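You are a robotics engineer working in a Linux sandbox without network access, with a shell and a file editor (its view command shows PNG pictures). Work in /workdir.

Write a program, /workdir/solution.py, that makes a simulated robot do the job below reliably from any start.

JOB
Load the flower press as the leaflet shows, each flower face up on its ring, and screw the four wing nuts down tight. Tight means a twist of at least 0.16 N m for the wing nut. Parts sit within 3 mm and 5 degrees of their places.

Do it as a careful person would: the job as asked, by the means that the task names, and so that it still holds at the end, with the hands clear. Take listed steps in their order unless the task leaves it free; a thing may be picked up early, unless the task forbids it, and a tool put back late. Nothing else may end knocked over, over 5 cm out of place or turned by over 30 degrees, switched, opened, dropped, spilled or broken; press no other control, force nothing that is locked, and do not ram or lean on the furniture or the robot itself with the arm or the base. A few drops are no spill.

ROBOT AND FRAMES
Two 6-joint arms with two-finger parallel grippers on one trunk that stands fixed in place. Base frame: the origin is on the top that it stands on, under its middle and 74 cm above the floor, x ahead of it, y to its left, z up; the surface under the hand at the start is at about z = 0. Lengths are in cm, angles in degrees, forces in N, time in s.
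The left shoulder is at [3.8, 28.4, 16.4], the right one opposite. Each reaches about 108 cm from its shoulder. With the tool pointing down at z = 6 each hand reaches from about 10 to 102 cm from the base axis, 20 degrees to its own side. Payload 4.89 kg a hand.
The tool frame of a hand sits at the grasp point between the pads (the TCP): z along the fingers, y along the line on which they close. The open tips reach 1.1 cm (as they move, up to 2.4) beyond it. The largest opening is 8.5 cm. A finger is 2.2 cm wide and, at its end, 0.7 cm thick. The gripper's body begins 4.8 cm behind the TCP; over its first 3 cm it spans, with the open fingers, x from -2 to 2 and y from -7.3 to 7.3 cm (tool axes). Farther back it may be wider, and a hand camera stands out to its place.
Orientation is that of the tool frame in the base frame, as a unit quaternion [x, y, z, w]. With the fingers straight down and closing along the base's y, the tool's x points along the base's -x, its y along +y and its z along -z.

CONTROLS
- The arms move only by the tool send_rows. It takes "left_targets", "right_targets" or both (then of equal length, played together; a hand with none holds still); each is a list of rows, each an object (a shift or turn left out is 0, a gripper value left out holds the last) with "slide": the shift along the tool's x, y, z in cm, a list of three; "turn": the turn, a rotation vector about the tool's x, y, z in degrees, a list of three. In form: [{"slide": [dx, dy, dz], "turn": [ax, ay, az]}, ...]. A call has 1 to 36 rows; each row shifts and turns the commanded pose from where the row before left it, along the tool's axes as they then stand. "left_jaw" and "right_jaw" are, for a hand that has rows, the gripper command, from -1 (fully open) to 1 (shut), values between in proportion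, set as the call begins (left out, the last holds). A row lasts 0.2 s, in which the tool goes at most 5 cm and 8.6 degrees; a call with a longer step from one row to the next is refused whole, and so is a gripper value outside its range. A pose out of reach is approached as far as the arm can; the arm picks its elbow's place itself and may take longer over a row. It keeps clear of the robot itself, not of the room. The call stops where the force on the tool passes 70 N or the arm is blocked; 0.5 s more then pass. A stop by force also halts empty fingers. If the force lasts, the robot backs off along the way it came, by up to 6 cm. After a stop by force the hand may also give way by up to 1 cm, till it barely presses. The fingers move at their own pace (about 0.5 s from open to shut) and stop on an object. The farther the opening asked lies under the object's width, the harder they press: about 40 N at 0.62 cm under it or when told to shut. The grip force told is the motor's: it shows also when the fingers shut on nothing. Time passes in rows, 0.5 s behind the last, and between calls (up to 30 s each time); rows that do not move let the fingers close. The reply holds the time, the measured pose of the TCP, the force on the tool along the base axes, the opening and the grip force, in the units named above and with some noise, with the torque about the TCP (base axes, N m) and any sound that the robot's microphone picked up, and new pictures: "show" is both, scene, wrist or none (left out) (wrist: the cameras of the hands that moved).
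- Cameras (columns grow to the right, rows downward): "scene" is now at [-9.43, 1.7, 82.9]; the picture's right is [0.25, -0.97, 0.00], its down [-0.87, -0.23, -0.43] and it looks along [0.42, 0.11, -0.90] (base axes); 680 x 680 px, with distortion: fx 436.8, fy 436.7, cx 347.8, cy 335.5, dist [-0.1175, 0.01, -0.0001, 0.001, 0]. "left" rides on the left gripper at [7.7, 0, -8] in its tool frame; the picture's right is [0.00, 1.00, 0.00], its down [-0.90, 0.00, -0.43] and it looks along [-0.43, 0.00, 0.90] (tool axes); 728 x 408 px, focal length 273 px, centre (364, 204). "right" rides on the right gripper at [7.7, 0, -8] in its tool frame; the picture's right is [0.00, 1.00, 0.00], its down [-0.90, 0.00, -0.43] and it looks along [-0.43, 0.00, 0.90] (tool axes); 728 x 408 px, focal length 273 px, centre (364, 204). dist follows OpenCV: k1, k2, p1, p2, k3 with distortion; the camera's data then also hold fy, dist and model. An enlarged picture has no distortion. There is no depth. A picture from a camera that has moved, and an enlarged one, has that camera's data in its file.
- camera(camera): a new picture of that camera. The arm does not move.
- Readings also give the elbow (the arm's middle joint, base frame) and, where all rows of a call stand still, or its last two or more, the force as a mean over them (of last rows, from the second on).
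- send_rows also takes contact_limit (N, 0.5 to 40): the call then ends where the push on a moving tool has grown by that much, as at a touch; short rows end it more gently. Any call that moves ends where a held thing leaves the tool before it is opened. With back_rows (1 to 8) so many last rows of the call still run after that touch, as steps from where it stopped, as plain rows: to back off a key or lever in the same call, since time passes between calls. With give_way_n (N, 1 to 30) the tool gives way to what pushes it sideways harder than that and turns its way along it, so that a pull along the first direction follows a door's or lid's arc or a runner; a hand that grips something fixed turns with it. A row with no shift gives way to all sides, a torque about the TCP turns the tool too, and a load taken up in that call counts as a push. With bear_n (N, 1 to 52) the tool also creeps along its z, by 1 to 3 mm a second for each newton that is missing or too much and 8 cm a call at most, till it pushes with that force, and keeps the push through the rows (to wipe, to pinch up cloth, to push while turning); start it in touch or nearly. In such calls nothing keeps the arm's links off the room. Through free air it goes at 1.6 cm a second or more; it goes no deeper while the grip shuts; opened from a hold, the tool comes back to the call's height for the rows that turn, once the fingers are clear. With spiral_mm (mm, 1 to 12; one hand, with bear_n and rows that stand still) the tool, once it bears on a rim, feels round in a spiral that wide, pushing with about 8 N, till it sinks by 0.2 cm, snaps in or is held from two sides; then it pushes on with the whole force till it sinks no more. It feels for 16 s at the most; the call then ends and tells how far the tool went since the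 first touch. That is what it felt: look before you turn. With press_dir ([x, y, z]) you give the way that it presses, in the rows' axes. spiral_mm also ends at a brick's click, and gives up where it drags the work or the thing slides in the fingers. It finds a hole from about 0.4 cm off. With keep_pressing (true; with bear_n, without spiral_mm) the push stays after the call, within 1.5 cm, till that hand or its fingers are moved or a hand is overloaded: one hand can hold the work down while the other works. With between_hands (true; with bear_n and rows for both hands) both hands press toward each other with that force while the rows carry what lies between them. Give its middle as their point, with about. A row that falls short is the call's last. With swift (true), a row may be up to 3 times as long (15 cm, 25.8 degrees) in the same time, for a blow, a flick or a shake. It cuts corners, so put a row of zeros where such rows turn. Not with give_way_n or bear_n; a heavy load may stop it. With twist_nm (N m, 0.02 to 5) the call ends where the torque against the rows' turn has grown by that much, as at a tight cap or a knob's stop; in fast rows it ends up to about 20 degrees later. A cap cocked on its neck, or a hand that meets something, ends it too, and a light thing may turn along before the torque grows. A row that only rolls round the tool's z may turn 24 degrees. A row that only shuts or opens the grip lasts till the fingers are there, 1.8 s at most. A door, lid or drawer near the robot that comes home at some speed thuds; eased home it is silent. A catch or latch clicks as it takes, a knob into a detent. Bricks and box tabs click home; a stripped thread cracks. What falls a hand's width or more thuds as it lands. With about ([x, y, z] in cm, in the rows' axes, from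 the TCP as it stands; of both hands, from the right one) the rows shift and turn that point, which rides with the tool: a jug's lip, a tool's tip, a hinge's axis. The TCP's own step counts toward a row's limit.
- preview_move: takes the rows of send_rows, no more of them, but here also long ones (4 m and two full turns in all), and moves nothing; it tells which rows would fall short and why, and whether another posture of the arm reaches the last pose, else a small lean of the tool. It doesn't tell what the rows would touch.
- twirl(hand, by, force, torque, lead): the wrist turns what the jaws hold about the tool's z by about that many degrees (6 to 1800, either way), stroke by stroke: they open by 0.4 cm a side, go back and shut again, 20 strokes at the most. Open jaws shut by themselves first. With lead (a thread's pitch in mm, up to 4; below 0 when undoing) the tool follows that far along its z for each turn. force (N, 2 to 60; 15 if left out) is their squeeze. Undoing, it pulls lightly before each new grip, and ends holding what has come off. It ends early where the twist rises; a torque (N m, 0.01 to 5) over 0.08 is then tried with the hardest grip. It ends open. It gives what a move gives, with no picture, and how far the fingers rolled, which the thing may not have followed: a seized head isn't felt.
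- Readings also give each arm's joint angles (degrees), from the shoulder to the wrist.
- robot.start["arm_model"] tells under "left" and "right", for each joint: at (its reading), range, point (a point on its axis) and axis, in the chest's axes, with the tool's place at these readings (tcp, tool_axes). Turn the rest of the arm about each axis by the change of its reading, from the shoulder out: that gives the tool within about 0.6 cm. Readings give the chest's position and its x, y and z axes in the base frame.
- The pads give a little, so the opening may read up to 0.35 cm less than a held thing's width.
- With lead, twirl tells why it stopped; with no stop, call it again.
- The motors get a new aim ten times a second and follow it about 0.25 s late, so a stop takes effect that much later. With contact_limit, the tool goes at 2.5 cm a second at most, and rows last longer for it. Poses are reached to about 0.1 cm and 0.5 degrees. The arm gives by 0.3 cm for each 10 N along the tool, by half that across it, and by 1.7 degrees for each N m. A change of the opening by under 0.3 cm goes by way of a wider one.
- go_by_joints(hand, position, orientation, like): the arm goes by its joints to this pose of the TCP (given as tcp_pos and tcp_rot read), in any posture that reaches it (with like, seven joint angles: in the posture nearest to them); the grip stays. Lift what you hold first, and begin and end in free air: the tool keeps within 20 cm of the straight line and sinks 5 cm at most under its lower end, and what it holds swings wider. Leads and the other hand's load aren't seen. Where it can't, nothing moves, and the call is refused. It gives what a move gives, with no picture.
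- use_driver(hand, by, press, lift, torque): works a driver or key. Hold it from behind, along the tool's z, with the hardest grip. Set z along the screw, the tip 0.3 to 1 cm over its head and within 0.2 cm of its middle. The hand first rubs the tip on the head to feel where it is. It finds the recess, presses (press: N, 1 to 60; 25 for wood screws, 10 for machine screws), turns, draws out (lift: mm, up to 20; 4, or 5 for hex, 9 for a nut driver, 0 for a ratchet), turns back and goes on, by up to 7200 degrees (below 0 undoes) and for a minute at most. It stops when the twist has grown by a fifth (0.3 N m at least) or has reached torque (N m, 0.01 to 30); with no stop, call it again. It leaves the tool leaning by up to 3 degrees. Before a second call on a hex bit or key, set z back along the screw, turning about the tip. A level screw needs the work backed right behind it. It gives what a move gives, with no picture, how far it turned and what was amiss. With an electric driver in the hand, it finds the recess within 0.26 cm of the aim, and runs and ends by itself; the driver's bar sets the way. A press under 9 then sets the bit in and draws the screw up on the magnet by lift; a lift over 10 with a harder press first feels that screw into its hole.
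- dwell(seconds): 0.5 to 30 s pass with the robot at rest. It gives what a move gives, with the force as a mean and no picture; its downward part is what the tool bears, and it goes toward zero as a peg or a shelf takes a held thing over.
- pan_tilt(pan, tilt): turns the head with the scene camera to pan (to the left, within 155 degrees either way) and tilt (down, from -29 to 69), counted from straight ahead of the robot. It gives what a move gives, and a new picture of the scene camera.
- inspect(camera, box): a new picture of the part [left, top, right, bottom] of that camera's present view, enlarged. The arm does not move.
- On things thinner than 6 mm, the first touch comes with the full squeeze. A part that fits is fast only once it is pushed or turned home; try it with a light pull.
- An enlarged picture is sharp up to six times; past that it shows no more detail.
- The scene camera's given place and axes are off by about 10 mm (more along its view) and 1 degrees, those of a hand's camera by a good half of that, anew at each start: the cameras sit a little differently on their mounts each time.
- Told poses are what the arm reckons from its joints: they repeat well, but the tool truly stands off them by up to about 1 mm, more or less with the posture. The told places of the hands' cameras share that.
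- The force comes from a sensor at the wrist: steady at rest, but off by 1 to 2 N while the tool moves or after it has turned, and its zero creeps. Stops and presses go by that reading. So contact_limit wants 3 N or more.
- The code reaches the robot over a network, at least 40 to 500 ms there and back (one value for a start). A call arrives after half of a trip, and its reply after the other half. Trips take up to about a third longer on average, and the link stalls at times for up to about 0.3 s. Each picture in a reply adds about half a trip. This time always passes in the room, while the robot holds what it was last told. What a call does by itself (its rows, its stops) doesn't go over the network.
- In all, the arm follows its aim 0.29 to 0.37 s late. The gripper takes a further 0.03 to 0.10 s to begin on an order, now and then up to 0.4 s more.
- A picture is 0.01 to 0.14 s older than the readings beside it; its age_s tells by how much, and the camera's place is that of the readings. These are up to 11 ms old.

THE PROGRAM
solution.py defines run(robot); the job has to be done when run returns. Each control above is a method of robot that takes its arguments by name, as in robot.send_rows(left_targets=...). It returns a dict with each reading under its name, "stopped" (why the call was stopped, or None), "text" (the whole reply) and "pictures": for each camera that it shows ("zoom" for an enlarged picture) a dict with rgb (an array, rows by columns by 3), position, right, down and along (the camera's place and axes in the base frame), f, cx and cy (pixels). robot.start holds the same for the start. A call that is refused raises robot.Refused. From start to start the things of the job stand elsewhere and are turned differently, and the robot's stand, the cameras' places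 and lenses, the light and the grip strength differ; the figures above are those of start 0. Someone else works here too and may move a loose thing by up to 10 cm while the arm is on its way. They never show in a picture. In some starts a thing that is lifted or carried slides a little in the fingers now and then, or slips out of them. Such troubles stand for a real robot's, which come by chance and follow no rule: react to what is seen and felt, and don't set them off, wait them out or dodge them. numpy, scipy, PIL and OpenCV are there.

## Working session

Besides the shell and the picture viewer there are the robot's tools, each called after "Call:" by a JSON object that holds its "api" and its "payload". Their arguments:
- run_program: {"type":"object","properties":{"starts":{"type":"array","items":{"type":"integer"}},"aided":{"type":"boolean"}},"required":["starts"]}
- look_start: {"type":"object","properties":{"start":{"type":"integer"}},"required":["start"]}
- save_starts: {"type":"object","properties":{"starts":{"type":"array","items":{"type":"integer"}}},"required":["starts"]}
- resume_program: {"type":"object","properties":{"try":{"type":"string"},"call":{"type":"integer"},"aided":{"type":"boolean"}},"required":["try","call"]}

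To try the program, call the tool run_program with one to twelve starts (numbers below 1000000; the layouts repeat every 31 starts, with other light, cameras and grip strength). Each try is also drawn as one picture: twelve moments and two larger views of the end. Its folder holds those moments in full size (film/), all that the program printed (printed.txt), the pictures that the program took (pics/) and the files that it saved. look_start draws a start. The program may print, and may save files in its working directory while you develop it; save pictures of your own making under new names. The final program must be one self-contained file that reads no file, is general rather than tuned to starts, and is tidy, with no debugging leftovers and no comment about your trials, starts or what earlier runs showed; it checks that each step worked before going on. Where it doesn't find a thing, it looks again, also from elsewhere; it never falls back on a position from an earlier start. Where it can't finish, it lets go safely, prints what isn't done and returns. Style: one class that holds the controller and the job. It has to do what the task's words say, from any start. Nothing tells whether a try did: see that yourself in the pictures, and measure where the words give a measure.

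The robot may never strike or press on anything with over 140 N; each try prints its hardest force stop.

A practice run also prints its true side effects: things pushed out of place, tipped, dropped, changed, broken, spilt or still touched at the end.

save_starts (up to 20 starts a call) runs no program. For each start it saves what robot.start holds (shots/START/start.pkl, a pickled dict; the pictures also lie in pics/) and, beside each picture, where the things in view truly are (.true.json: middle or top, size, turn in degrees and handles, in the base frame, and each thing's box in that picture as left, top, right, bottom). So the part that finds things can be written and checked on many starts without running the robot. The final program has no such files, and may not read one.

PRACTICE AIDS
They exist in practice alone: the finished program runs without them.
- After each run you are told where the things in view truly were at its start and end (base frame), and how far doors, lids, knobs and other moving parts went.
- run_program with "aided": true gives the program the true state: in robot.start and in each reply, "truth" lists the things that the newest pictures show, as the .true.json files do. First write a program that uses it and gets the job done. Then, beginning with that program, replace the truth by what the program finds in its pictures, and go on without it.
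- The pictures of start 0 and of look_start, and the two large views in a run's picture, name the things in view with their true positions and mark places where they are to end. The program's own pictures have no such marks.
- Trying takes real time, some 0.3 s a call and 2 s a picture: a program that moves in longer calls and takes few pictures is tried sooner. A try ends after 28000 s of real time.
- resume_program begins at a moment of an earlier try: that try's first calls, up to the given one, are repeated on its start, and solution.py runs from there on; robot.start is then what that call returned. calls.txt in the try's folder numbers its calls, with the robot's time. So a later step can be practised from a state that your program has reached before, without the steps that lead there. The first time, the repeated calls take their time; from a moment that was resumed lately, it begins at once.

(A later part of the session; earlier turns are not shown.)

Call:
{"api": "run_program", "payload": {"starts": [42,73,63,34,36,40,41,44,93,64,35,107]}}

```text
start 42: the program ran to its end; ended at 718 s after 621 calls; force stops 0; side effects: none; picture: runs/058_start42/film.png
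truly, at the start (base frame, cm): blotter pad middle [24.1, -1.5, 2.9], turned -59.0 degrees; blotter pad middle [15.8, 19.8, 2.9], turned -102.0 degrees; blotter pad middle [46.9, 8.6, 2.9], turned -61.0 degrees; daisy head middle [46.2, -7.4, 2.3], turned -89.0 degrees; daisy head middle [46.3, -14.6, 2.3], turned -89.0 degrees; daisy head middle [46.4, -21.8, 2.3], turned -89.0 degrees; daisy head middle [46.5, -29.0, 2.3], turned -89.0 degrees; gerbera head middle [46.5, -37.0, 2.3], turned -89.0 degrees; press top board middle [30.4, -35.5, 4.6], turned -94.0 degrees; washer middle [25.8, -55.8, 1.9], turned -91.0 degrees; washer middle [30.8, -55.9, 1.9], turned -91.0 degrees; washer middle [35.8, -56.0, 1.9], turned -91.0 degrees; washer middle [40.8, -56.1, 1.9], turned -91.0 degrees; wing nut middle [17.0, -29.2, 1.0], turned -36.0 degrees; wing nut middle [20.7, -48.6, 1.0], turned 29.0 degrees; wing nut middle [43.2, -48.6, 1.0], turned -83.0 degrees
truly, at the end (base frame, cm): blotter pad middle [30.6, -17.0, 4.5], turned -90.0 degrees; blotter pad middle [30.4, -17.0, 3.3], turned 0.0 degrees; blotter pad middle [30.6, -17.0, 2.1], turned -180.0 degrees; daisy head middle [27.7, -19.9, 2.7], turned -74.0 degrees; daisy head middle [33.5, -14.1, 2.7], turned -75.0 degrees; press top board middle [30.5, -17.0, 7.0], turned -90.0 degrees; washer middle [24.4, -10.8, 6.2], turned -29.0 degrees; washer middle [24.3, -23.1, 6.2], turned -44.0 degrees; washer middle [36.7, -10.8, 6.2], turned -45.0 degrees; washer middle [36.7, -23.2, 6.2], turned -58.0 degrees; wing nut middle [36.7, -23.2, 8.1], turned 108.0 degrees; wing nut middle [20.5, -48.5, 1.0], turned 29.0 degrees; wing nut middle [36.7, -10.8, 8.1], turned 45.0 degrees; wing nut middle [24.3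, -23.2, 8.1], turned -134.0 degrees; rest block middle [30.4, -35.5, 1.3], turned -94.0 degrees; parts board middle [33.3, -58.7, 0.9], turned -91.0 degrees
Trying again: the fingers do not get down to a nut
Trying again: there is no room to look at the press
Trying again: there is no room to look at the press
Trying again: there is no room to look at the press
Trying again: there is no room to look at the press
Stopped: there is no room to look at the press. Not done: putting on the wing nuts, tightening wing nut 1, tightening wing nut 2, tightening wing nut 3, tightening wing nut 4.

start 73: the program ran to its end; ended at 740 s after 604 calls; force stops 0; side effects: none; picture: runs/058_start73/film.png
truly, at the start (base frame, cm): blotter pad middle [24.1, -1.5, 2.9], turned -59.0 degrees; blotter pad middle [15.8, 19.8, 2.9], turned -102.0 degrees; blotter pad middle [46.9, 8.6, 2.9], turned -61.0 degrees; daisy head middle [46.2, -7.4, 2.3], turned -89.0 degrees; daisy head middle [46.3, -14.6, 2.3], turned -89.0 degrees; daisy head middle [46.4, -21.8, 2.3], turned -89.0 degrees; daisy head middle [46.5, -29.0, 2.3], turned -89.0 degrees; gerbera head middle [46.5, -37.0, 2.3], turned -89.0 degrees; press top board middle [30.4, -35.5, 4.6], turned -94.0 degrees; washer middle [25.8, -55.8, 1.9], turned -91.0 degrees; washer middle [30.8, -55.9, 1.9], turned -91.0 degrees; washer middle [35.8, -56.0, 1.9], turned -91.0 degrees; washer middle [40.8, -56.1, 1.9], turned -91.0 degrees; wing nut middle [17.0, -29.2, 1.0], turned -36.0 degrees; wing nut middle [20.7, -48.6, 1.0], turned 29.0 degrees; wing nut middle [43.2, -48.6, 1.0], turned -83.0 degrees
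truly, at the end (base frame, cm): blotter pad middle [30.6, -17.0, 4.5], turned -90.0 degrees; blotter pad middle [30.4, -16.9, 3.3], turned 0.0 degrees; blotter pad middle [30.6, -17.0, 2.1], turned -180.0 degrees; daisy head middle [27.6, -19.9, 2.7], turned -76.0 degrees; daisy head middle [33.4, -14.1, 2.7], turned -75.0 degrees; press top board middle [30.6, -17.0, 7.0], turned -90.0 degrees; washer middle [24.3, -10.8, 6.2], turned -30.0 degrees; washer middle [24.3, -23.2, 6.2], turned -44.0 degrees; washer middle [36.7, -10.8, 6.2], turned -44.0 degrees; wing nut middle [36.7, -23.2, 8.1], turned 114.0 degrees; wing nut middle [20.5, -48.5, 1.0], turned 28.0 degrees; wing nut middle [36.7, -10.8, 8.1], turned 45.0 degrees; wing nut middle [24.3, -23.2, 8.1], turned -134.0 degrees; rest block middle [30.4, -35.5, 1.3], turned -94.0 degrees; parts board middle [33.3, -58.7, 0.9], turned -91.0 degrees; peg board middle [46.4, -22.2, 1.0], turned -89.0 degrees
Trying again: the fingers do not get down to a nut
Trying again: there is no room to look at the press
Trying again: there is no room to look at the press
Trying again: there is no room to look at the press
Trying again: there is no room to look at the press
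Stopped: there is no room to look at the press. Not done: putting on the wing nuts, tightening wing nut 1, tightening wing nut 2, tightening wing nut 3, tightening wing nut 4.

start 63: the program ran to its end; ended at 1636 s after 1375 calls; force stops 0; side effects: none; picture: runs/058_start63/film.png
truly, at the start (base frame, cm): blotter pad middle [21.0, 21.7, 2.9], turned -108.0 degrees; blotter pad middle [27.1, 46.5, 2.9], turned -72.0 degrees; blotter pad middle [49.8, 29.8, 2.9], turned -77.0 degrees; daisy head middle [45.7, 9.2, 2.3], turned -86.0 degrees; daisy head middle [46.2, 2.0, 2.3], turned -86.0 degrees; daisy head middle [46.6, -5.2, 2.3], turned -86.0 degrees; daisy head middle [47.1, -12.4, 2.3], turned -86.0 degrees; gerbera head middle [47.6, -20.4, 2.3], turned -86.0 degrees; press top board middle [17.8, -13.2, 4.6], turned -108.0 degrees; washer middle [32.1, -34.3, 1.9], turned -100.0 degrees; washer middle [37.0, -35.1, 1.9], turned -100.0 degrees; washer middle [41.9, -36.0, 1.9], turned -100.0 degrees; washer middle [46.9, -36.8, 1.9], turned -100.0 degrees; wing nut middle [34.1, -16.5, 1.0], turned -32.0 degrees; wing nut middle [25.5, -43.7, 1.0], turned 125.0 degrees; leaflet middle [62.2, -2.2, 13.3], turned -89.0 degrees
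truly, at the end (base frame, cm): blotter pad middle [30.7, 3.0, 2.1], turned -90.0 degrees; blotter pad middle [30.6, 3.0, 4.5], turned 0.0 degrees; blotter pad middle [30.5, 3.0, 3.3], turned -90.0 degrees; daisy head middle [33.5, 5.9, 2.7], turned -101.0 degrees; press top board middle [30.6, 3.0, 7.0], turned -180.0 degrees; washer middle [24.3, -3.3, 6.2], turned -25.0 degrees; washer middle [36.7, 9.2, 6.2], turned -31.0 degrees; washer middle [36.7, -3.2, 6.2], turned -38.0 degrees; washer middle [24.3, 9.2, 6.2], turned -20.0 degrees; wing nut middle [24.3, -3.2, 7.3], turned 72.0 degrees; wing nut middle [24.3, 9.2, 7.3], turned 75.0 degrees; wing nut middle [36.7, 9.2, 7.3], turned -115.0 degrees; wing nut middle [36.7, -3.2, 7.3], turned 60.0 degrees; rest block middle [27.1, 46.5, 1.3], turned -72.0 degrees; parts board middle [39.0, -38.3, 0.9], turned -100.0 degrees; clay plant pot middle [63.0, 55.0, 7.0], turned -90.0 degrees
Trying again: the fingers do not get down to a nut
The press is loaded and its four wing nuts are tight.

start 34: the program ran to its end; ended at 1541 s after 1268 calls; force stops 0; side effects: none; picture: runs/058_start34/film.png
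truly, at the start (base frame, cm): blotter pad middle [19.7, 20.2, 2.9], turned -107.0 degrees; blotter pad middle [23.6, 46.1, 2.9], turned -57.0 degrees; blotter pad middle [46.6, 33.3, 2.9], turned -107.0 degrees; daisy head middle [45.2, 15.1, 2.3], turned -90.0 degrees; daisy head middle [45.2, 7.9, 2.3], turned -90.0 degrees; daisy head middle [45.3, 0.7, 2.3], turned -90.0 degrees; daisy head middle [45.3, -6.5, 2.3], turned -90.0 degrees; gerbera head middle [45.4, -14.5, 2.3], turned -90.0 degrees; press top board middle [32.7, -14.3, 4.6], turned -87.0 degrees; washer middle [26.4, -30.3, 1.9], turned -90.0 degrees; washer middle [31.4, -30.4, 1.9], turned -90.0 degrees; washer middle [36.4, -30.4, 1.9], turned -90.0 degrees; washer middle [41.4, -30.4, 1.9], turned -90.0 degrees; wing nut middle [46.1, -21.2, 1.0], turned -21.0 degrees; wing nut middle [16.0, -9.0, 1.0], turned 30.0 degrees; wing nut middle [32.0, -42.5, 1.0], turned 82.0 degrees
truly, at the end (base frame, cm): blotter pad middle [30.5, 3.0, 2.1], turned -90.0 degrees; blotter pad middle [30.5, 3.0, 3.3], turned 0.0 degrees; blotter pad middle [30.5, 3.0, 4.5], turned 0.0 degrees; daisy head middle [27.5, 0.0, 2.7], turned -103.0 degrees; daisy head middle [33.3, 5.8, 2.7], turned -103.0 degrees; press top board middle [30.5, 3.0, 7.0], turned -90.0 degrees; washer middle [24.3, 9.3, 6.2], turned -146.0 degrees; washer middle [24.4, -3.2, 6.2], turned -8.0 degrees; washer middle [36.7, 9.2, 6.2], turned -13.0 degrees; washer middle [36.7, -3.2, 6.2], turned -32.0 degrees; wing nut middle [36.7, 9.2, 7.3], turned -43.0 degrees; wing nut middle [24.3, -3.2, 7.3], turned -63.0 degrees; wing nut middle [36.7, -3.2, 7.3], turned -129.0 degrees; wing nut middle [24.3, 9.2, 7.3], turned 130.0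 degrees; rest block middle [23.6, 46.1, 1.3], turned -57.0 degrees; parts board middle [33.9, -33.2, 0.9], turned -90.0 degrees
The press is loaded and its four wing nuts are tight.

start 36: the program ran to its end; ended at 451 s after 385 calls; force stops 0; side effects: none; picture: runs/058_start36/film.png
truly, at the start (base frame, cm): blotter pad middle [15.4, 21.7, 2.9], turned -102.0 degrees; blotter pad middle [25.7, 46.0, 2.9], turned -118.0 degrees; blotter pad middle [53.2, 28.7, 2.9], turned -83.0 degrees; daisy head middle [46.0, 13.8, 2.3], turned -90.0 degrees; daisy head middle [46.0, 6.6, 2.3], turned -90.0 degrees; daisy head middle [46.0, -0.6, 2.3], turned -90.0 degrees; daisy head middle [46.0, -7.8, 2.3], turned -90.0 degrees; gerbera head middle [46.0, -15.8, 2.3], turned -90.0 degrees; press top board middle [32.3, -13.5, 4.6], turned -101.0 degrees; washer middle [28.7, -31.7, 1.9], turned -93.0 degrees; washer middle [33.7, -32.0, 1.9], turned -93.0 degrees; washer middle [38.7, -32.2, 1.9], turned -93.0 degrees; washer middle [43.7, -32.4, 1.9], turned -93.0 degrees; wing nut middle [42.4, -38.4, 1.8], turned -129.0 degrees; wing nut middle [18.8, 0.4, 1.0], turned 38.0 degrees; wing nut middle [11.3, -17.4, 1.0], turned -125.0 degrees
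truly, at the end (base frame, cm): blotter pad middle [30.5, 3.2, 2.2], turned -90.0 degrees; blotter pad middle [25.7, 46.0, 2.9], turned -118.0 degrees; blotter pad middle [53.2, 28.7, 2.9], turned -83.0 degrees; daisy head middle [33.3, 0.3, 2.8], turned -103.0 degrees; daisy head middle [33.4, 5.9, 3.2], turned 167.0 degrees; daisy head middle [33.7, 6.0, 2.7], turned -167.0 degrees; daisy head middle [27.6, 0.3, 2.8], turned 166.0 degrees; gerbera head middle [46.0, -15.8, 2.3], turned -90.0 degrees; press top board middle [32.3, -13.5, 4.6], turned -101.0 degrees; washer middle [28.7, -31.7, 1.9], turned -93.0 degrees; washer middle [33.7, -32.0, 1.9], turned -93.0 degrees; washer middle [38.7, -32.2, 1.9], turned -93.0 degrees; washer middle [43.7, -32.4, 1.9], turned -93.0 degrees; wing nut middle [42.4, -38.4, 1.8], turned -129.0 degrees; wing nut middle [18.8, 0.4, 1.0], turned 38.0 degrees; wing nut middle [11.3, -17.4, 1.0], turned -125.0 degrees
Stopped: no loose daisy is to be seen. Not done: the daisies, the second pad, the gerbera, the third pad, the top board, the washers, putting on the wing nuts, tightening wing nut 1, tightening wing nut 2, tightening wing nut 3, tightening wing nut 4.

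start 40: the program ran to its end; ended at 1996 s after 1374 calls; force stops 0; side effects: none; picture: runs/058_start40/film.png
truly, at the start (base frame, cm): blotter pad middle [22.6, 27.9, 2.9], turned -83.0 degrees; blotter pad middle [21.5, 50.7, 2.9], turned -73.0 degrees; blotter pad middle [44.1, 36.6, 2.9], turned -58.0 degrees; daisy head middle [44.5, 21.2, 2.3], turned -90.0 degrees; daisy head middle [44.4, 14.0, 2.3], turned -90.0 degrees; daisy head middle [44.4, 6.8, 2.3], turned -90.0 degrees; daisy head middle [44.4, -0.4, 2.3], turned -90.0 degrees; gerbera head middle [44.4, -8.4, 2.3], turned -90.0 degrees; press top board middle [20.6, -11.6, 4.6], turned -72.0 degrees; washer middle [25.4, -28.1, 1.9], turned -92.0 degrees; washer middle [30.4, -28.3, 1.9], turned -92.0 degrees; washer middle [35.4, -28.5, 1.9], turned -92.0 degrees; washer middle [40.3, -28.7, 1.9], turned -92.0 degrees; wing nut middle [46.8, -37.0, 1.0], turned 167.0 degrees; wing nut middle [34.4, -6.0, 1.0], turned -166.0 degrees; wing nut middle [38.7, -19.4, 1.0], turned -21.0 degrees
truly, at the end (base frame, cm): blotter pad middle [30.4, 7.9, 4.5], turned -91.0 degrees; blotter pad middle [30.6, 7.9, 2.1], turned -90.0 degrees; blotter pad middle [30.5, 8.0, 3.3], turned -90.0 degrees; press top board middle [30.4, 8.0, 7.0], turned -90.0 degrees; washer middle [24.3, 14.2, 6.2], turned 19.0 degrees; washer middle [36.7, 1.8, 6.2], turned -36.0 degrees; washer middle [24.2, 1.8, 6.2], turned -35.0 degrees; washer middle [36.7, 14.2, 6.2], turned -29.0 degrees; wing nut middle [24.3, 1.8, 7.3], turned -103.0 degrees; wing nut middle [24.3, 14.2, 7.3], turned -72.0 degrees; wing nut middle [36.7, 14.2, 7.3], turned -36.0 degrees; wing nut middle [36.7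, 1.8, 7.3], turned -116.0 degrees; rest block middle [44.1, 36.6, 1.3], turned -58.0 degrees; parts board middle [32.7, -31.2, 0.9], turned -92.0 degrees; rest block middle [22.6, 27.9, 1.3], turned -83.0 degrees; clay plant pot middle [63.0, 60.0, 7.0], turned -90.0 degrees
Trying again: the fingers do not get down to a washer
Trying again: the nut did not come along
The press is loaded and its four wing nuts are tight.

start 41: the program ran to its end; ended at 1758 s after 1454 calls; force stops 0; side effects: none; picture: runs/058_start41/film.png
truly, at the start (base frame, cm): blotter pad middle [23.9, 25.0, 2.9], turned -91.0 degrees; blotter pad middle [28.3, 43.6, 2.9], turned -105.0 degrees; blotter pad middle [49.8, 28.7, 2.9], turned -89.0 degrees; daisy head middle [42.4, 12.0, 2.3], turned -88.0 degrees; daisy head middle [42.6, 4.8, 2.3], turned -88.0 degrees; daisy head middle [42.8, -2.4, 2.3], turned -88.0 degrees; daisy head middle [43.0, -9.6, 2.3], turned -88.0 degrees; gerbera head middle [43.2, -17.6, 2.3], turned -88.0 degrees; press top board middle [21.7, -19.2, 4.6], turned -88.0 degrees; washer middle [25.0, -32.2, 1.9], turned -90.0 degrees; washer middle [30.0, -32.2, 1.9], turned -90.0 degrees; washer middle [35.0, -32.2, 1.9], turned -90.0 degrees; washer middle [40.0, -32.2, 1.9], turned -90.0 degrees; wing nut middle [35.7, -16.0, 1.0], turned 98.0 degrees; wing nut middle [20.8, -5.9, 1.0], turned 68.0 degrees; wing nut middle [47.1, -42.0, 1.0], turned 31.0 degrees
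truly, at the end (base frame, cm): blotter pad middle [30.5, 3.1, 3.3], turned -90.0 degrees; blotter pad middle [30.5, 3.2, 2.1], turned -90.0 degrees; blotter pad middle [30.5, 3.0, 4.5], turned -90.0 degrees; daisy head middle [27.7, 6.0, 2.7], turned -134.0 degrees; daisy head middle [33.4, 0.2, 2.7], turned -102.0 degrees; press top board middle [30.6, 3.0, 7.0], turned -90.0 degrees; washer middle [24.4, 9.2, 6.2], turned -152.0 degrees; washer middle [24.3, -3.2, 6.2], turned -26.0 degrees; washer middle [36.7, 9.2, 6.2], turned -31.0 degrees; washer middle [36.7, -3.2, 6.2], turned -38.0 degrees; wing nut middle [36.7, 9.2, 7.3], turned 143.0 degrees; wing nut middle [24.3, 9.2, 7.3], turned 78.0 degrees; wing nut middle [24.3, -3.2, 7.3], turned 77.0 degrees; wing nut middle [36.7, -3.2, 7.3], turned -120.0 degrees; rest block middle [28.3, 43.6, 1.3], turned -105.0 degrees; parts board middle [32.5, -35.0, 0.9], turned -90.0 degrees
Trying again: a nut is not where it was
Trying again: the fingers do not get down to a nut
Trying again: the fingers do not get down to a nut
The press is loaded and its four wing nuts are tight.

start 44: the program ran to its end; ended at 2035 s after 1489 calls; force stops 0; side effects: none; picture: runs/058_start44/film.png
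truly, at the start (base frame, cm): blotter pad middle [16.0, 20.0, 2.9], turned -78.0 degrees; blotter pad middle [38.1, 50.7, 2.9], turned -90.0 degrees; blotter pad middle [50.6, 33.1, 2.9], turned -83.0 degrees; daisy head middle [43.8, 19.3, 2.3], turned -83.0 degrees; daisy head middle [44.7, 12.2, 2.3], turned -83.0 degrees; daisy head middle [45.6, 5.0, 2.3], turned -83.0 degrees; daisy head middle [46.5, -2.1, 2.3], turned -83.0 degrees; gerbera head middle [47.5, -10.1, 2.3], turned -83.0 degrees; press top board middle [29.9, -11.7, 4.6], turned -87.0 degrees; washer middle [24.7, -31.3, 1.9], turned -102.0 degrees; washer middle [29.6, -32.3, 1.9], turned -102.0 degrees; washer middle [34.5, -33.4, 1.9], turned -102.0 degrees; wing nut middle [50.1, -27.2, 1.0], turned 48.0 degrees; wing nut middle [8.9, -5.5, 1.0], turned -88.0 degrees; wing nut middle [37.7, -23.7, 1.0], turned -167.0 degrees; wing nut middle [56.4, -24.1, 1.0], turned 31.0 degrees
truly, at the end (base frame, cm): blotter pad middle [30.5, 8.0, 2.1], turned 0.0 degrees; blotter pad middle [30.5, 7.9, 3.3], turned -90.0 degrees; press top board middle [30.5, 7.9, 7.0], turned -90.0 degrees; washer middle [24.3, 14.2, 6.2], turned -146.0 degrees; washer middle [36.7, 1.8, 6.2], turned -143.0 degrees; washer middle [24.3, 1.8, 6.2], turned -21.0 degrees; washer middle [36.7, 14.2, 6.2], turned -29.0 degrees; wing nut middle [24.3, 1.8, 7.3], turned 76.0 degrees; wing nut middle [36.7, 1.8, 7.3], turned -123.0 degrees; wing nut middle [36.7, 14.2, 7.3], turned -119.0 degrees; wing nut middle [24.3, 14.2, 7.3], turned 18.0 degrees; rest block middle [38.1, 50.7, 1.3], turned -90.0 degrees; parts board middle [26.6, -34.5, 0.9], turned -102.0 degrees; rest block middle [50.6, 33.1, 1.3], turned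 -83.0 degrees; clay plant pot middle [63.0, 60.0, 7.0], turned -90.0 degrees
Trying again: a nut is not where it was
Trying again: the fingers do not get down to a nut
The press is loaded and its four wing nuts are tight.

start 93: the program ran to its end; ended at 1733 s after 1308 calls; force stops 0; side effects: none; picture: runs/058_start93/film.png
truly, at the start (base frame, cm): blotter pad middle [25.0, 32.4, 2.9], turned -75.0 degrees; blotter pad middle [25.8, 52.3, 2.9], turned -108.0 degrees; blotter pad middle [48.2, 42.5, 2.9], turned -101.0 degrees; daisy head middle [46.7, 19.1, 2.3], turned -91.0 degrees; daisy head middle [46.5, 11.9, 2.3], turned -91.0 degrees; daisy head middle [46.4, 4.7, 2.3], turned -91.0 degrees; daisy head middle [46.2, -2.5, 2.3], turned -91.0 degrees; gerbera head middle [46.1, -10.5, 2.3], turned -91.0 degrees; press top board middle [24.1, -7.6, 4.6], turned -68.0 degrees; washer middle [25.0, -22.2, 1.9], turned -90.0 degrees; washer middle [30.0, -22.2, 1.9], turned -90.0 degrees; washer middle [35.0, -22.2, 1.9], turned -90.0 degrees; washer middle [40.0, -22.2, 1.9], turned -90.0 degrees; wing nut middle [43.5, -34.9, 1.0], turned 174.0 degrees; wing nut middle [53.5, -26.6, 1.0], turned -13.0 degrees; wing nut middle [10.9, -22.8, 1.0], turned 160.0 degrees
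truly, at the end (base frame, cm): blotter pad middle [30.4, 13.0, 3.3], turned -90.0 degrees; blotter pad middle [30.5, 13.0, 4.5], turned -90.0 degrees; blotter pad middle [30.6, 13.0, 2.1], turned 180.0 degrees; daisy head middle [33.4, 15.9, 2.7], turned -15.0 degrees; press top board middle [30.5, 13.1, 7.0], turned -90.0 degrees; washer middle [24.3, 19.1, 6.2], turned -15.0 degrees; washer middle [36.7, 6.8, 6.2], turned -32.0 degrees; washer middle [24.4, 6.8, 6.2], turned -19.0 degrees; washer middle [36.7, 19.2, 6.2], turned -25.0 degrees; wing nut middle [36.7, 19.2, 7.3], turned -108.0 degrees; wing nut middle [36.7, 6.8, 7.3], turned 60.0 degrees; wing nut middle [24.3, 19.2, 7.3], turned 138.0 degrees; wing nut middle [24.3, 6.8, 7.3], turned -101.0 degrees; rest block middle [48.2, 42.5, 1.3], turned -101.0 degrees; rest block middle [25.8, 52.3, 1.3], turned -108.0 degrees; rest block middle [25.0, 32.4, 1.3], turned -75.0 degrees
The press is loaded and its four wing nuts are tight.

start 64: the program ran to its end; ended at 1671 s after 1404 calls; force stops 0; side effects: none; picture: runs/058_start64/film.png
truly, at the start (base frame, cm): blotter pad middle [23.9, 30.7, 2.9], turned -123.0 degrees; blotter pad middle [30.0, 55.9, 2.9], turned -102.0 degrees; blotter pad middle [49.0, 36.5, 2.9], turned -99.0 degrees; daisy head middle [44.4, 20.2, 2.3], turned -94.0 degrees; daisy head middle [43.9, 13.0, 2.3], turned -94.0 degrees; daisy head middle [43.4, 5.8, 2.3], turned -94.0 degrees; daisy head middle [42.9, -1.3, 2.3], turned -94.0 degrees; gerbera head middle [42.3, -9.3, 2.3], turned -94.0 degrees; press top board middle [23.7, -8.0, 4.6], turned -72.0 degrees; washer middle [20.5, -23.4, 1.9], turned -89.0 degrees; washer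 middle [25.5, -23.3, 1.9], turned -89.0 degrees; washer middle [30.5, -23.2, 1.9], turned -89.0 degrees; washer middle [35.5, -23.0, 1.9], turned -89.0 degrees; wing nut middle [41.1, -16.8, 1.0], turned -102.0 degrees; wing nut middle [38.2, -37.1, 1.0], turned -32.0 degrees; wing nut middle [30.4, -39.6, 1.0], turned -133.0 degrees
truly, at the end (base frame, cm): blotter pad middle [30.6, 13.0, 2.1], turned 0.0 degrees; blotter pad middle [30.5, 13.0, 3.3], turned -90.0 degrees; blotter pad middle [30.5, 13.0, 4.5], turned -90.0 degrees; press top board middle [30.5, 13.0, 7.0], turned -90.0 degrees; washer middle [24.3, 19.2, 6.2], turned -141.0 degrees; washer middle [36.7, 6.8, 6.2], turned -30.0 degrees; washer middle [24.3, 6.8, 6.2], turned -19.0 degrees; washer middle [36.7, 19.2, 6.2], turned -25.0 degrees; wing nut middle [24.3, 6.8, 7.3], turned -101.0 degrees; wing nut middle [36.7, 19.2, 7.3], turned 66.0 degrees; wing nut middle [24.3, 19.2, 7.3], turned -40.0 degrees; wing nut middle [36.7, 6.8, 7.3], turned 67.0 degrees; rest block middle [30.0, 55.9, 1.3], turned -102.0 degrees; rest block middle [49.0, 36.5, 1.3], turned -99.0 degrees; rest block middle [23.9, 30.7, 1.3], turned -123.0 degrees; parts board middle [28.0, -26.0, 0.9], turned -89.0 degrees
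Trying again: a nut is not where it was
Trying again: the fingers do not get down to a nut
The press is loaded and its four wing nuts are tight.

start 35: the program ran to its end; ended at 1867 s after 1353 calls; force stops 0; side effects: none; picture: runs/058_start35/film.png
truly, at the start (base frame, cm): blotter pad middle [20.8, 29.6, 2.9], turned -108.0 degrees; blotter pad middle [24.5, 50.8, 2.9], turned -127.0 degrees; blotter pad middle [48.3, 40.2, 2.9], turned -107.0 degrees; daisy head middle [45.7, 20.2, 2.3], turned -89.0 degrees; daisy head middle [45.9, 13.0, 2.3], turned -89.0 degrees; daisy head middle [46.1, 5.8, 2.3], turned -89.0 degrees; daisy head middle [46.2, -1.4, 2.3], turned -89.0 degrees; gerbera head middle [46.4, -9.4, 2.3], turned -89.0 degrees; press top board middle [31.5, -4.3, 4.6], turned -82.0 degrees; washer middle [24.1, -21.2, 1.9], turned -86.0 degrees; washer middle [29.1, -20.9, 1.9], turned -86.0 degrees; washer middle [34.1, -20.5, 1.9], turned -86.0 degrees; washer middle [39.1, -20.2, 1.9], turned -86.0 degrees; wing nut middle [19.6, -32.8, 1.0], turned 2.0 degrees; wing nut middle [45.8, -23.7, 1.0], turned -168.0 degrees; wing nut middle [5.2, -9.7, 1.0], turned -164.0 degrees
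truly, at the end (base frame, cm): blotter pad middle [30.6, 13.0, 2.1], turned -90.0 degrees; blotter pad middle [30.5, 13.0, 3.3], turned -90.0 degrees; blotter pad middle [30.5, 13.0, 4.5], turned 0.0 degrees; daisy head middle [33.4, 15.9, 2.7], turned -13.0 degrees; daisy head middle [33.4, 10.1, 2.7], turned -103.0 degrees; press top board middle [30.6, 13.0, 7.0], turned -90.0 degrees; washer middle [24.3, 19.2, 6.2], turned -17.0 degrees; washer middle [36.7, 6.8, 6.2], turned -32.0 degrees; washer middle [24.3, 6.8, 6.2], turned -20.0 degrees; washer middle [36.7, 19.2, 6.2], turned -26.0 degrees; wing nut middle [36.7, 6.8, 7.3], turned 63.0 degrees; wing nut middle [24.3, 6.8, 7.3], turned -111.0 degrees; wing nut middle [24.3, 19.2, 7.3], turned -96.0 degrees; wing nut middle [36.7, 19.2, 7.3], turned 64.0 degrees; rest block middle [24.5, 50.8, 1.3], turned -127.0 degrees; rest block middle [48.3, 40.2, 1.3], turned -107.0 degrees
The press is loaded and its four wing nuts are tight.

start 107: the program ran to its end; ended at 1478 s after 1261 calls; force stops 0; side effects: none; picture: runs/058_start107/film.png
truly, at the start (base frame, cm): blotter pad middle [18.5, 26.2, 2.9], turned -77.0 degrees; blotter pad middle [21.2, 50.7, 2.9], turned -81.0 degrees; blotter pad middle [52.2, 37.6, 2.9], turned -74.0 degrees; daisy head middle [46.0, 23.8, 2.3], turned -90.0 degrees; daisy head middle [46.0, 16.6, 2.3], turned -90.0 degrees; daisy head middle [46.0, 9.4, 2.3], turned -90.0 degrees; daisy head middle [46.0, 2.2, 2.3], turned -90.0 degrees; gerbera head middle [46.0, -5.8, 2.3], turned -90.0 degrees; press top board middle [31.9, -6.4, 4.6], turned -79.0 degrees; washer middle [24.5, -20.5, 1.9], turned -93.0 degrees; washer middle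 [29.5, -20.8, 1.9], turned -93.0 degrees; washer middle [34.5, -21.1, 1.9], turned -93.0 degrees; washer middle [39.5, -21.4, 1.9], turned -93.0 degrees; wing nut middle [45.3, -19.4, 1.0], turned 121.0 degrees; wing nut middle [55.0, -30.7, 1.0], turned 154.0 degrees; wing nut middle [47.4, -26.6, 1.0], turned 78.0 degrees
truly, at the end (base frame, cm): blotter pad middle [30.4, 13.0, 2.1], turned -90.0 degrees; blotter pad middle [30.5, 13.0, 3.3], turned -90.0 degrees; blotter pad middle [30.4, 13.0, 4.5], turned -180.0 degrees; daisy head middle [27.5, 10.1, 2.7], turned 167.0 degrees; daisy head middle [33.4, 16.0, 2.7], turned -14.0 degrees; press top board middle [30.5, 13.0, 7.0], turned -90.0 degrees; washer middle [24.2, 19.2, 6.2], turned -17.0 degrees; washer middle [36.6, 6.8, 6.2], turned -32.0 degrees; washer middle [36.7, 19.2, 6.2], turned -27.0 degrees; wing nut middle [36.7, 19.2, 7.3], turned 72.0 degrees; wing nut middle [24.3, 19.2, 7.3], turned -96.0 degrees; wing nut middle [36.7, 6.8, 7.3], turned -111.0 degrees; wing nut middle [24.3, 6.8, 7.3], turned -101.0 degrees; rest block middle [52.2, 37.6, 1.3], turned -74.0 degrees
The press is loaded and its four wing nuts are tight.
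```

```bash
cd /workdir; grep -vE 'brass|sight|stroke' runs/058_start73/log.txt | tail -32 | cut -c1-220; echo; grep -vE 'preview|brass|sight|stroke|held at' runs/058_start36/log.txt | cut -c1-230 | head -90
```

```text
[690s #571] preview right [ 36.01 -44.98  40.  ]  row 10, 11, 12, 13, 14, 15, 16, 17, 18, 19, 20, 21, 22 (row 10: the arm would mee
[690s #572] preview right [ 36.01 -44.98  40.  ]  row 16, 17, 18, 19, 20, 21, 22, 23, 24, 25, 26, 27 (row 16: the arm would meet th
[703s #577] pick nut left [ 20.86 -48.29   1.  ] nut 20.917 -35 3.108 0
[712s #583] locate nut [ 20.67 -48.63   0.96] miss 0.036
[721s #586] SETBACK the fingers do not get down to a nut
[724s #589] SETBACK there is no room to look at the press
[728s #592] SETBACK there is no room to look at the press
[731s #595] SETBACK there is no room to look at the press
[734s #598] SETBACK there is no room to look at the press
[737s #601] Traceback (most recent call last):
  File "solution.py", line 1772, in work
    steps[0][1]()
    ~~~~~~~~~~~^^
  File "solution.py", line 1752, in fill
    self.require(any(self.attempt(put_next) for _ in range(4 + TRIES)), "the parts do not stay in their places")
                 ~~~^^^^^^^^^^^^^^^^^^^^^^^^^^^^^^^^^^^^^^^^^^^^^^^^^^
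  File "solution.py", line 1752, in <genexpr>
    self.require(any(self.attempt(put_next) for _ in range(4 + TRIES)), "the parts do not stay in their places")
                     ~~~~~~~~~~~~^^^^^^^^^^
  File "solution.py", line 1742, in attempt
    return step(*arguments)
  File "solution.py", line 1747, in put_next
    empty = empty_places()
  File "solution.py", line 1617, in bolts_without_nuts
    view = self.view_of_stack()
  File "solution.py", line 1486, in view_of_stack
    self.require(self.look_down(self.busy, middle, self.level + 30, yaw, 14.5), "there is no room to look at the press")
    ~~~~~~~~~~~~^^^^^^^^^^^^^^^^^^^^^^^^^^^^^^^^^^^^^^^^^^^^^^^^^^^^^^^^^^^^^^^^^^^^^^^^^^^^^^^^^^^^^^^^^^^^^^^^^^^^^^^^
  File "solution.py", line 440, in require
    raise RuntimeError(trouble)
RuntimeError: there is no room to look at the press


[40s #39] calibrate right 8 [ 0.23 -0.24 -0.22  0.16 -0.59 -0.24] [30.35  3.08  1.8 ] 0.01 0.018
[90s #85] calibrate left 8 [-0.02  0.61 -0.14  0.56  0.23  0.74] [30.53  3.12  1.8 ] -0.096 0.019
[117s #100] head [-0.05  0.06 -0.99  0.02 -0.18  0.29] 0.005
[117s #100] [('pot', 60, 53), ('leaflet', 51, -11), ('wall', 71, -11), ('stack', 31, 3), ('bolts', 31, 3), ('pad', 53, 29), ('pad', 26, 46), ('board', 32, -13), ('daisy', 46, -8), ('daisy', 46, 0), ('daisy', 46, 7), ('daisy', 46, 
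[117s #100] checkpoint s1
[117s #101] plan 1.302 left [15.2  21.81] -1 90 179.904
[123s #104] close 0.883 [15.49 21.77  3.2   0.    0.   77.53]
[134s #112] head sees 1.0
[134s #112] grip change [ 0.15 -0.03 -0.   -0.   -0.   -0.17]
[136s #113] down left [37.18, 3.11, 16.1] F [-0.3, -0.1, 0.1] T [-0.01, -0.09, -0.01] w 0.68 34.1 
[138s #114] down left [37.0, 3.04, 11.72] F [-0.1, -0.3, -0.3] T [0.03, -0.01, -0.02] w 0.68 34.5 
[138s #115] head sees 0.989
[138s #115] grip change [-0.03 -0.01  0.    0.   -0.   -0.01]
[140s #116] down left [36.8, 3.11, 10.42] F [0.7, -0.2, 1.2] T [-0.04, 0.1, -0.07] w 0.68 34.2 
[146s #120] head sees 0.961
[146s #120] laid pad [ 0.22  0.17 -0.35 -0.22 -0.18 -0.3 ]
[146s #120] checkpoint s2
[149s #124] rings 1.0 [ 0.06  0.13  0.    0.    0.   -0.25] [(0.0, [0.0, 0.0]), (0.0, [0.0, 0.0]), (0.0, [0.0, 0.0]), (0.0, [0.0, 0.0])]
[149s #125] pick daisy left [45.85 -0.41  2.3 ] daisy 300 0 2.573 0
[154s #131] locate daisy [46.04 -0.51  2.14] miss 0.002
[164s #139] gripped left [46.05, -0.52, 3.94] F [-0.1, -0.3, 0.2] T [0.07, -0.03, 0.0] w 3.92 0.9 
[166s #141] in hand daisy 0.778 [ 0.16 -0.08  0.   -0.   -0.    0.  ]
[170s #146] in hand daisy 0.75 [-0.09 -0.05  0.   -0.   -0.    0.  ]
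[178s #155] rings 0.978 [ 0.05  0.12  0.    0.    0.   -0.25] [(np.float64(1.0), [0.09, 0.13]), (0.0, [0.0, 0.0]), (0.0, [0.0, 0.0]), (0.0, [0.0, 0.0])]
[178s #156] pick daisy left [45.87  6.84  2.3 ] daisy 300 0 2.553 0
[183s #162] locate daisy [46.02  6.7   2.16] miss 0.027
[194s #170] gripped left [45.98, 6.74, 3.96] F [-0.1, -0.1, -0.4] T [0.01, -0.02, -0.01] w 3.92 1.5 
[195s #172] in hand daisy 0.75 [ 0.16 -0.12  0.    0.    0.    0.  ]
[199s #177] in hand daisy 0.75 [-0.05  0.03 -0.   -0.    0.    0.  ]
[205s #185] rings 0.95 [ 0.06  0.16  0.    0.    0.   -0.24] [(np.float64(1.0), [0.09, 0.16]), (np.float64(1.0), [-0.08, 0.15]), (0.0, [0.0, 0.0]), (0.0, [0.0, 0.0])]
[205s #185] stray daisy [33.38  0.43  2.8 ]
[205s #185] stray daisy [33.58  6.26  2.8 ]
[205s #186] pick daisy left [33.38  0.43  2.8 ] daisy 300 0 1.465 0
[209s #192] locate daisy [33.41  0.36  2.67] miss 0.015
[217s #198] gripped left [33.44, 0.37, 4.76] F [0.1, -0.1, 0.2] T [0.04, -0.06, 0.0] w 3.92 1.2 
[218s #200] in hand daisy 0.972 [ 0.06  0.05  0.    0.   -0.   -0.  ]
[223s #205] in hand daisy 0.917 [-0.1  -0.05  0.    0.    0.   -0.  ]
[230s #214] rings 0.95 [-0.03  0.17  0.    0.    0.   -0.24] [(np.float64(1.0), [0.32, -0.15]), (0.0, [0.0, 0.0]), (0.0, [0.0, 0.0]), (0.0, [0.0, 0.0])]
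[230s #214] stray daisy [33.76  5.96  2.8 ]
[230s #215] pick daisy left [33.76  5.96  2.8 ] daisy 270 0 1.478 0
[234s #221] locate daisy [33.72  5.91  3.23] miss 0.005
[242s #226] gripped left [33.72, 5.9, 5.01] F [0.3, 0.2, 0.3] T [-0.04, 0.04, -0.02] w 3.96 0.7 
[243s #228] in hand daisy 0.917 [0.04 0.01 0.   0.   0.   0.  ]
[247s #233] in hand daisy 0.917 [-0.11  0.02  0.    0.   -0.   -0.  ]
[259s #244] rings 0.956 [-0.05  0.18  0.    0.    0.   -0.19] [(np.float64(1.0), [-0.0, -0.11]), (0.0, [0.0, 0.0]), (0.0, [0.0, 0.0]), (0.0, [0.0, 0.0])]
[259s #245] pick daisy left [46.03 14.04  2.3 ] daisy 330 0 3.706 0
[264s #251] locate daisy [46.05 13.91  2.1 ] miss 0.013
[272s #256] gripped left [46.02, 13.96, 3.75] F [-0.2, -0.3, 0.3] T [0.04, -0.04, -0.01] w 3.96 0.7 
[273s #258] in hand daisy 0.722 [0.13 0.04 0.   0.   0.   0.  ]
[277s #263] in hand daisy 0.694 [-0.02  0.01  0.   -0.   -0.   -0.  ]
[284s #271] rings 0.933 [-0.02  0.18  0.    0.    0.   -0.15] [(np.float64(1.0), [0.0, -0.1]), (np.float64(1.0), [-0.12, 0.12]), (0.0, [0.0, 0.0]), (0.0, [0.0, 0.0])]
[284s #272] pick daisy left [45.85 -7.61  2.3 ] daisy 330 0 1.523 0
[288s #278] locate daisy [46.04 -7.7   2.1 ] miss 0.002
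[296s #283] gripped left [46.07, -7.75, 3.89] F [0.2, 0.2, 0.3] T [-0.03, 0.03, 0.01] w 3.92 1.1 
[297s #285] in hand daisy 0.806 [ 0.1   0.04  0.    0.    0.   -0.  ]
[304s #290] in hand daisy 0.833 [-0.14 -0.08 -0.    0.    0.   -0.  ]
[311s #299] rings 0.906 [-0.01  0.18  0.    0.    0.   -0.17] [(np.float64(1.0), [0.01, -0.11]), (np.float64(1.0), [-0.13, 0.11]), (np.float64(1.0), [0.11, 0.11]), (0.0, [0.0, 0.0])]
[444s #380] Traceback (most recent call last):
  File "solution.py", line 1772, in work
    steps[0][1]()
    ~~~~~~~~~~~^^
  File "solution.py", line 1752, in fill
    self.require(any(self.attempt(put_next) for _ in range(4 + TRIES)), "the parts do not stay in their places")
                 ~~~^^^^^^^^^^^^^^^^^^^^^^^^^^^^^^^^^^^^^^^^^^^^^^^^^^
  File "solution.py", line 1752, in <genexpr>
    self.require(any(self.attempt(put_next) for _ in range(4 + TRIES)), "the parts do not stay in their places")
                     ~~~~~~~~~~~~^^^^^^^^^^
  File "solution.py", line 1736, in attempt
    return step(*arguments)
  File "solution.py", line 1749, in put_next
    put(empty[0])
    ~~~^^^^^^^^^^
  File "solution.py", line 1522, in lay_flower
    hand, grip = self.pick(kind), GRIPS[kind]
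                 ~~~~~~~~~^^^^^^
  File "solution.py", line 1418, in pick
    plan = self.plan_pick(self.stock(kind))
                          ~~~~~~~~~~^^^^^^
  File "solution.py", line 1056, in stock
    raise LookupError(f"no loose {kind} is to be seen")
LookupError: no loose daisy is to be seen
```

```bash
cd /workdir; for d in runs/058_start*; do echo "$d $(grep -E 'calibrate' $d/log.txt | sed -E 's/.*calibrate (.)[a-z]+ /\1/' | tr '\n' ' ')"; awk '/checkpoint s2/{f=1} /checkpoint s3/{f=0} f' $d/log.txt | grep -E 'pick|locate|held at|gripped' | sed -E 's/^\[[0-9]+s #[0-9]+\] //; s/pick daisy (.).*/\n  \1/; s/locate daisy \[ *[-0-9.]+ +[-0-9.]+ +([0-9.]+) *\].*/z\1/; s/gripped [a-z]+ \[[-0-9.]+, [-0-9.]+, ([0-9.]+)\].*/tcp\1/; s/held at \[ *([-0-9.]+) +([-0-9.]+) +([-0-9.]+) *\] ([-0-9.]+)/(\1 \2 \3 d\4)/' | tr '\n' ' ' | cut -c1-330; echo;  awk '/checkpoint s2/{f=1} /checkpoint s3/{f=0} f' $d/log.txt | grep rings | tail -1 | sed -E 's/np.float64//g' | cut -c12-200; done
```

```text
runs/058_start107 r7 [-0.35 -0.23  0.82 -0.16 -0.22  0.66] [30.48 13.    1.8 ] -0.049 0.01 l8 [-0.25 -0.19 -0.96  0.16  0.02 -0.02] [30.48 13.13  1.8 ] 0.155 0.012 
   l z2.2 tcp3.91 (-0.09 0.03 1.71 d-0.077) (-0.07 0.05 1.71 d0.022)    l z2.19 tcp3.93 (0.06 0.04 1.74 d0.014) (0.1 -0.02 1.74 d0.036)    l z2.2 tcp3.9 (-0.07 0.03 1.7 d-0.078) (-0. -0.05 1.7 d0.068)    l z2.21 tcp3.94 (-0.02 -0.01 1.73 d-0.045) (-0.01 0.02 1.73 d0.005) 

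 rings 0.917 [-0.06  0.06  0.    0.    0.    0.31] [((1.0), [0.04, 0.1]), ((1.0), [-0.01, 0.11]), ((1.0), [-0.04, 0.04]), ((1.0), [0.0, 0.13])]
runs/058_start34 r8 [-0.19 -0.63 -0.   -0.09  0.65 -0.6 ] [30.49  2.9   1.8 ] 0.057 0.011 l8 [ 0.34  0.21 -0.64  0.19  0.35 -0.  ] [30.53  2.89  1.8 ] 0.036 0.018 
   r z2.17 tcp3.92 (-0.12 -0.05 1.74 d-0.151) (-0.11 -0.05 1.74 d0.013)    r z2.16 tcp3.84 (-0.17 -0.03 1.68 d-0.195) (-0.06 0.03 1.68 d0.105)    r z2.27 tcp3.99 (-0.1 -0.03 1.72 d-0.09) (-0.09 -0.04 1.72 d0.004)    r z2.21 tcp3.86 (-0.08 -0.02 1.65 d-0.065) (-0.01 0.03 1.65 d0.062) 

 rings 0.906 [ 0.03 -0.07  0.    0.    0.    0.12] [((1.0), [-0.09, -0.11]), ((1.0), [0.06, -0.09]), ((1.0), [-0.08, -0.05]), ((1.0), [0.0, -0.09])]
runs/058_start35 r8 [-0.42 -0.02 -0.97 -0.38 -0.41  0.23] [30.48 12.98  1.8 ] -0.012 0.01 l8 [ 0.58 -0.12 -0.22  0.77  0.22  0.24] [30.53 13.07  1.8 ] -0.009 0.01 
   l z2.19 tcp3.82 (0. 0.04 1.63 d-0.003) (-0.04 0.02 1.63 d-0.038)    l z2.22 tcp3.99 (-0.03 0.03 1.77 d-0.071) (0.01 0.01 1.77 d0.043)    l z2.21 tcp3.97 (-0.07 0.01 1.76 d-0.069) (-0.04 -0.1 1.76 d0.031)    l z2.77 tcp4.76 (0.14 0.06 1.99 d0.118) (0.13 -0.04 1.99 d-0.002)    l z2.27 tcp3.96 (-0.1 -0.02 1.69 d-0.024) (-0.14 0.

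 rings 0.911 [ 0.06 -0.01  0.    0.    0.   -0.04] [((1.0), [-0.01, -0.04]), ((1.0), [-0.02, 0.05]), ((1.0), [0.04, -0.02]), ((1.0), [-0.02, 0.03])]
runs/058_start36 r8 [ 0.23 -0.24 -0.22  0.16 -0.59 -0.24] [30.35  3.08  1.8 ] 0.01 0.018 l8 [-0.02  0.61 -0.14  0.56  0.23  0.74] [30.53  3.12  1.8 ] -0.096 0.019 
   l z2.14 tcp3.94 (-0.13 0.08 1.8 d-0.147) (-0.12 -0.02 1.8 d0.004)    l z2.16 tcp3.96 (-0.24 0.08 1.8 d-0.186) (-0.19 0.06 1.8 d0.055)    l z2.67 tcp4.76 (0.02 0.06 2.09 d0.016) (0.03 -0.04 2.09 d0.009)    l z3.23 tcp5.01 (0.03 0.05 1.78 d0.013) (0.05 -0.06 1.78 d0.023)    l z2.1 tcp3.75 (-0.15 0.07 1.65 d-0.091) (-0.13 0.07 1

 rings 0.906 [-0.01  0.18  0.    0.    0.   -0.17] [((1.0), [0.01, -0.11]), ((1.0), [-0.13, 0.11]), ((1.0), [0.11, 0.11]), (0.0, [0.0, 0.0])]
runs/058_start40 r8 [ 0.41  0.51 -1.27 -0.32 -0.02 -0.23] [30.47  7.97  1.8 ] -0.048 0.012 l8 [-0.18  0.56 -0.44 -0.12  0.21  0.04] [30.61  8.01  1.8 ] 0.093 0.011 
   l z2.17 tcp3.91 (-0.03 0.05 1.74 d-0.026) (0.03 0.06 1.74 d0.057)    l z2.16 tcp3.87 (-0.03 0.05 1.71 d-0.09) (-0.08 0.04 1.71 d-0.043)    l z2.71 tcp4.77 (-0.08 0.05 2.06 d-0.041) (-0.2 0.08 2.06 d-0.119)    l z2.21 tcp3.91 (-0. 0.04 1.7 d0.001) (0.05 0.01 1.7 d0.056)    l z2.21 tcp3.88 (-0.04 0.03 1.67 d-0.059) (-0.03 0.06 

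 rings 0.906 [ 0.08 -0.05  0.    0.    0.   -0.09] [((1.0), [0.02, 0.08]), ((1.0), [-0.11, 0.04]), ((1.0), [0.05, -0.02]), ((1.0), [-0.03, -0.01])]
runs/058_start41 r8 [ 0.15  0.08  0.15 -0.02  0.04  0.68] [30.54  2.91  1.8 ] -0.062 0.012 l8 [ 0.11  0.01  0.72 -0.53 -0.53  0.34] [30.42  3.01  1.8 ] -0.059 0.011 
   l z2.19 tcp3.94 (-0.09 -0.07 1.75 d-0.119) (-0.13 -0.04 1.75 d-0.04)    l z2.22 tcp3.93 (-0.01 -0. 1.71 d0.002) (0.02 -0.05 1.71 d0.029)    l z2.2 tcp3.9 (-0.08 -0.01 1.7 d-0.034) (-0.17 -0.05 1.7 d-0.09)    l z2.22 tcp3.94 (-0.01 0.02 1.72 d0.016) (-0. -0.06 1.72 d0.013) 

 rings 0.911 [0.01 0.25 0.   0.   0.   0.2 ] [((1.0), [0.05, 0.09]), ((1.0), [0.02, 0.04]), ((1.0), [0.02, 0.02]), ((1.0), [0.12, -0.0])]
runs/058_start42 r8 [-0.07  0.36 -0.29 -0.   -0.03  0.16] [ 30.58 -16.88   1.8 ] 0.052 0.015 l7 [-0.34  0.34 -0.7   0.17 -0.49 -0.24] [ 30.46 -17.08   1.8 ] 0.133 0.009 
   r z2.32 tcp4.13 (-0.02 -0.01 1.81 d-0.0) (0.01 0.01 1.81 d0.029)    r z2.29 tcp4.0 (0.04 0.01 1.71 d0.009) (0.03 0.05 1.71 d-0.014)    r z2.36 tcp4.07 (0.05 0. 1.71 d0.058) (0.09 0.01 1.71 d0.041)    r z2.24 tcp3.94 (0.03 -0. 1.7 d0.012) (-0.01 -0.03 1.7 d-0.036)    r z2.75 tcp4.8 (-0. 0.01 2.05 d-0.025) (0.08 -0.02 2.05 d0.0

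 rings 0.911 [ 0.06 -0.02  0.    0.    0.    0.03] [((1.0), [-0.02, -0.03]), ((1.0), [-0.1, 0.1]), ((1.0), [0.07, -0.01]), ((1.0), [0.06, -0.01])]
runs/058_start44 r8 [-0.07  0.2  -0.62  0.42  0.05 -0.27] [30.41  7.98  1.8 ] 0.079 0.014 l8 [ 0.23  0.38  0.23  0.52 -0.5  -0.19] [30.55  8.07  1.8 ] 0.048 0.012 
   l z2.16 tcp3.85 (-0.01 0.06 1.69 d-0.005) (-0.03 -0.07 1.69 d-0.019)    l z2.12 tcp3.89 (-0.02 0.07 1.77 d-0.057) (-0.11 0.05 1.77 d-0.085)    l z2.67 tcp4.75 (-0.1 0.07 2.08 d-0.116) (-0.1 0.06 2.08 d0.003)    l z2.19 tcp3.91 (-0.12 0.03 1.72 d-0.065) (-0.07 -0.07 1.72 d0.048)    l z2.16 tcp3.94 (-0.11 0.07 1.78 d-0.103) (-0

 rings 0.906 [ 0.   -0.05  0.    0.    0.   -0.25] [((1.0), [0.03, 0.07]), ((1.0), [-0.06, 0.14]), ((1.0), [0.07, 0.03]), ((1.0), [-0.03, 0.03])]
runs/058_start63 r8 [ 0.59  0.32  0.59 -0.32  0.28  0.33] [30.48  3.02  1.8 ] -0.01 0.013 l8 [ 0.19 -0.46 -0.21 -0.18 -0.28 -0.32] [30.53  3.1   1.8 ] 0.06 0.013 
   r z2.16 tcp3.88 (-0.03 0.01 1.72 d-0.02) (-0.01 0.01 1.72 d0.018)    r z2.22 tcp3.95 (0.01 0.03 1.73 d0.02) (-0.02 0.04 1.73 d-0.03)    r z2.2 tcp3.92 (-0.04 0.02 1.72 d-0.023) (-0.07 -0. 1.72 d-0.028)    r z2.2 tcp3.9 (0.08 -0. 1.7 d0.056) (0.03 0.07 1.7 d-0.049) 

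 rings 0.906 [ 0.27 -0.01  0.    0.    0.   -0.08] [((1.0), [-0.01, 0.03]), ((1.0), [0.02, 0.04]), ((1.0), [0.05, 0.04]), ((1.0), [0.06, -0.0])]
runs/058_start64 r7 [-0.56  0.24  0.04  0.36  0.26 -0.49] [30.52 12.92  1.8 ] -0.075 0.013 l8 [-0.69  0.21 -0.17  0.19 -0.49 -0.72] [30.39 13.01  1.8 ] -0.05 0.012 
   l z2.17 tcp3.85 (-0.02 -0.03 1.68 d-0.048) (-0.01 0.04 1.68 d0.009)    l z2.16 tcp3.9 (-0.09 -0.05 1.74 d-0.024) (-0.09 -0.05 1.74 d-0.002)    l z2.15 tcp3.85 (0.08 -0.05 1.7 d0.015) (0.01 -0.06 1.7 d-0.071)    l z2.21 tcp3.92 (-0.05 -0.05 1.71 d-0.028) (-0. -0.06 1.71 d0.047) 

 rings 0.911 [ 0.15 -0.01  0.    0.    0.   -0.28] [((1.0), [-0.04, -0.02]), ((1.0), [-0.01, -0.02]), ((1.0), [-0.05, 0.02]), ((1.0), [0.02, 0.04])]
runs/058_start73 r8 [ 0.05  0.05 -0.18 -0.35 -0.04  0.44] [ 30.61 -17.04   1.8 ] 0.088 0.015 l7 [ 0.03  0.07  0.4   0.47  0.42 -0.02] [ 30.45 -17.04   1.8 ] 0.084 0.018 
   r z2.14 tcp3.89 (-0.01 -0.07 1.75 d0.027) (0.01 -0.1 1.75 d0.018)    r z2.17 tcp3.91 (0.05 -0.05 1.74 d0.043) (0.01 -0.02 1.74 d-0.041)    r z2.19 tcp3.93 (0.08 -0.05 1.74 d0.044) (0.11 -0.09 1.74 d0.035)    r z2.26 tcp3.98 (0.04 -0.08 1.71 d0.08) (0.1 0. 1.72 d0.059) 

 rings 0.922 [ 0.04 -0.02  0.    0.    0.    0.12] [((1.0), [-0.08, -0.03]), ((1.0), [0.01, 0.01]), ((1.0), [-0.01, 0.08]), ((1.0), [0.02, -0.02])]
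runs/058_start93 r8 [ 0.21 -0.6   0.23 -0.08  0.1   0.45] [30.59 13.04  1.8 ] 0.02 0.011 l8 [-0.08 -0.25  0.54  0.11  0.26  0.07] [30.41 12.99  1.8 ] -0.066 0.019 
   l z2.18 tcp3.89 (-0.01 -0.05 1.71 d-0.047) (-0. -0.05 1.71 d0.007)    l z2.21 tcp3.89 (-0.08 -0.08 1.68 d-0.098) (-0.08 -0.05 1.68 d0.003)    l z2.18 tcp3.81 (-0.06 -0.08 1.63 d-0.055) (-0.08 0. 1.63 d-0.022)    l z2.25 tcp3.99 (0.02 -0.04 1.74 d0.01) (0.02 -0.04 1.74 d-0.0) 

 rings 0.911 [ 0.06  0.04  0.    0.    0.   -0.34] [((1.0), [-0.09, -0.01]), ((1.0), [-0.03, 0.01]), ((1.0), [0.1, 0.06]), ((1.0), [0.09, 0.02])]
```

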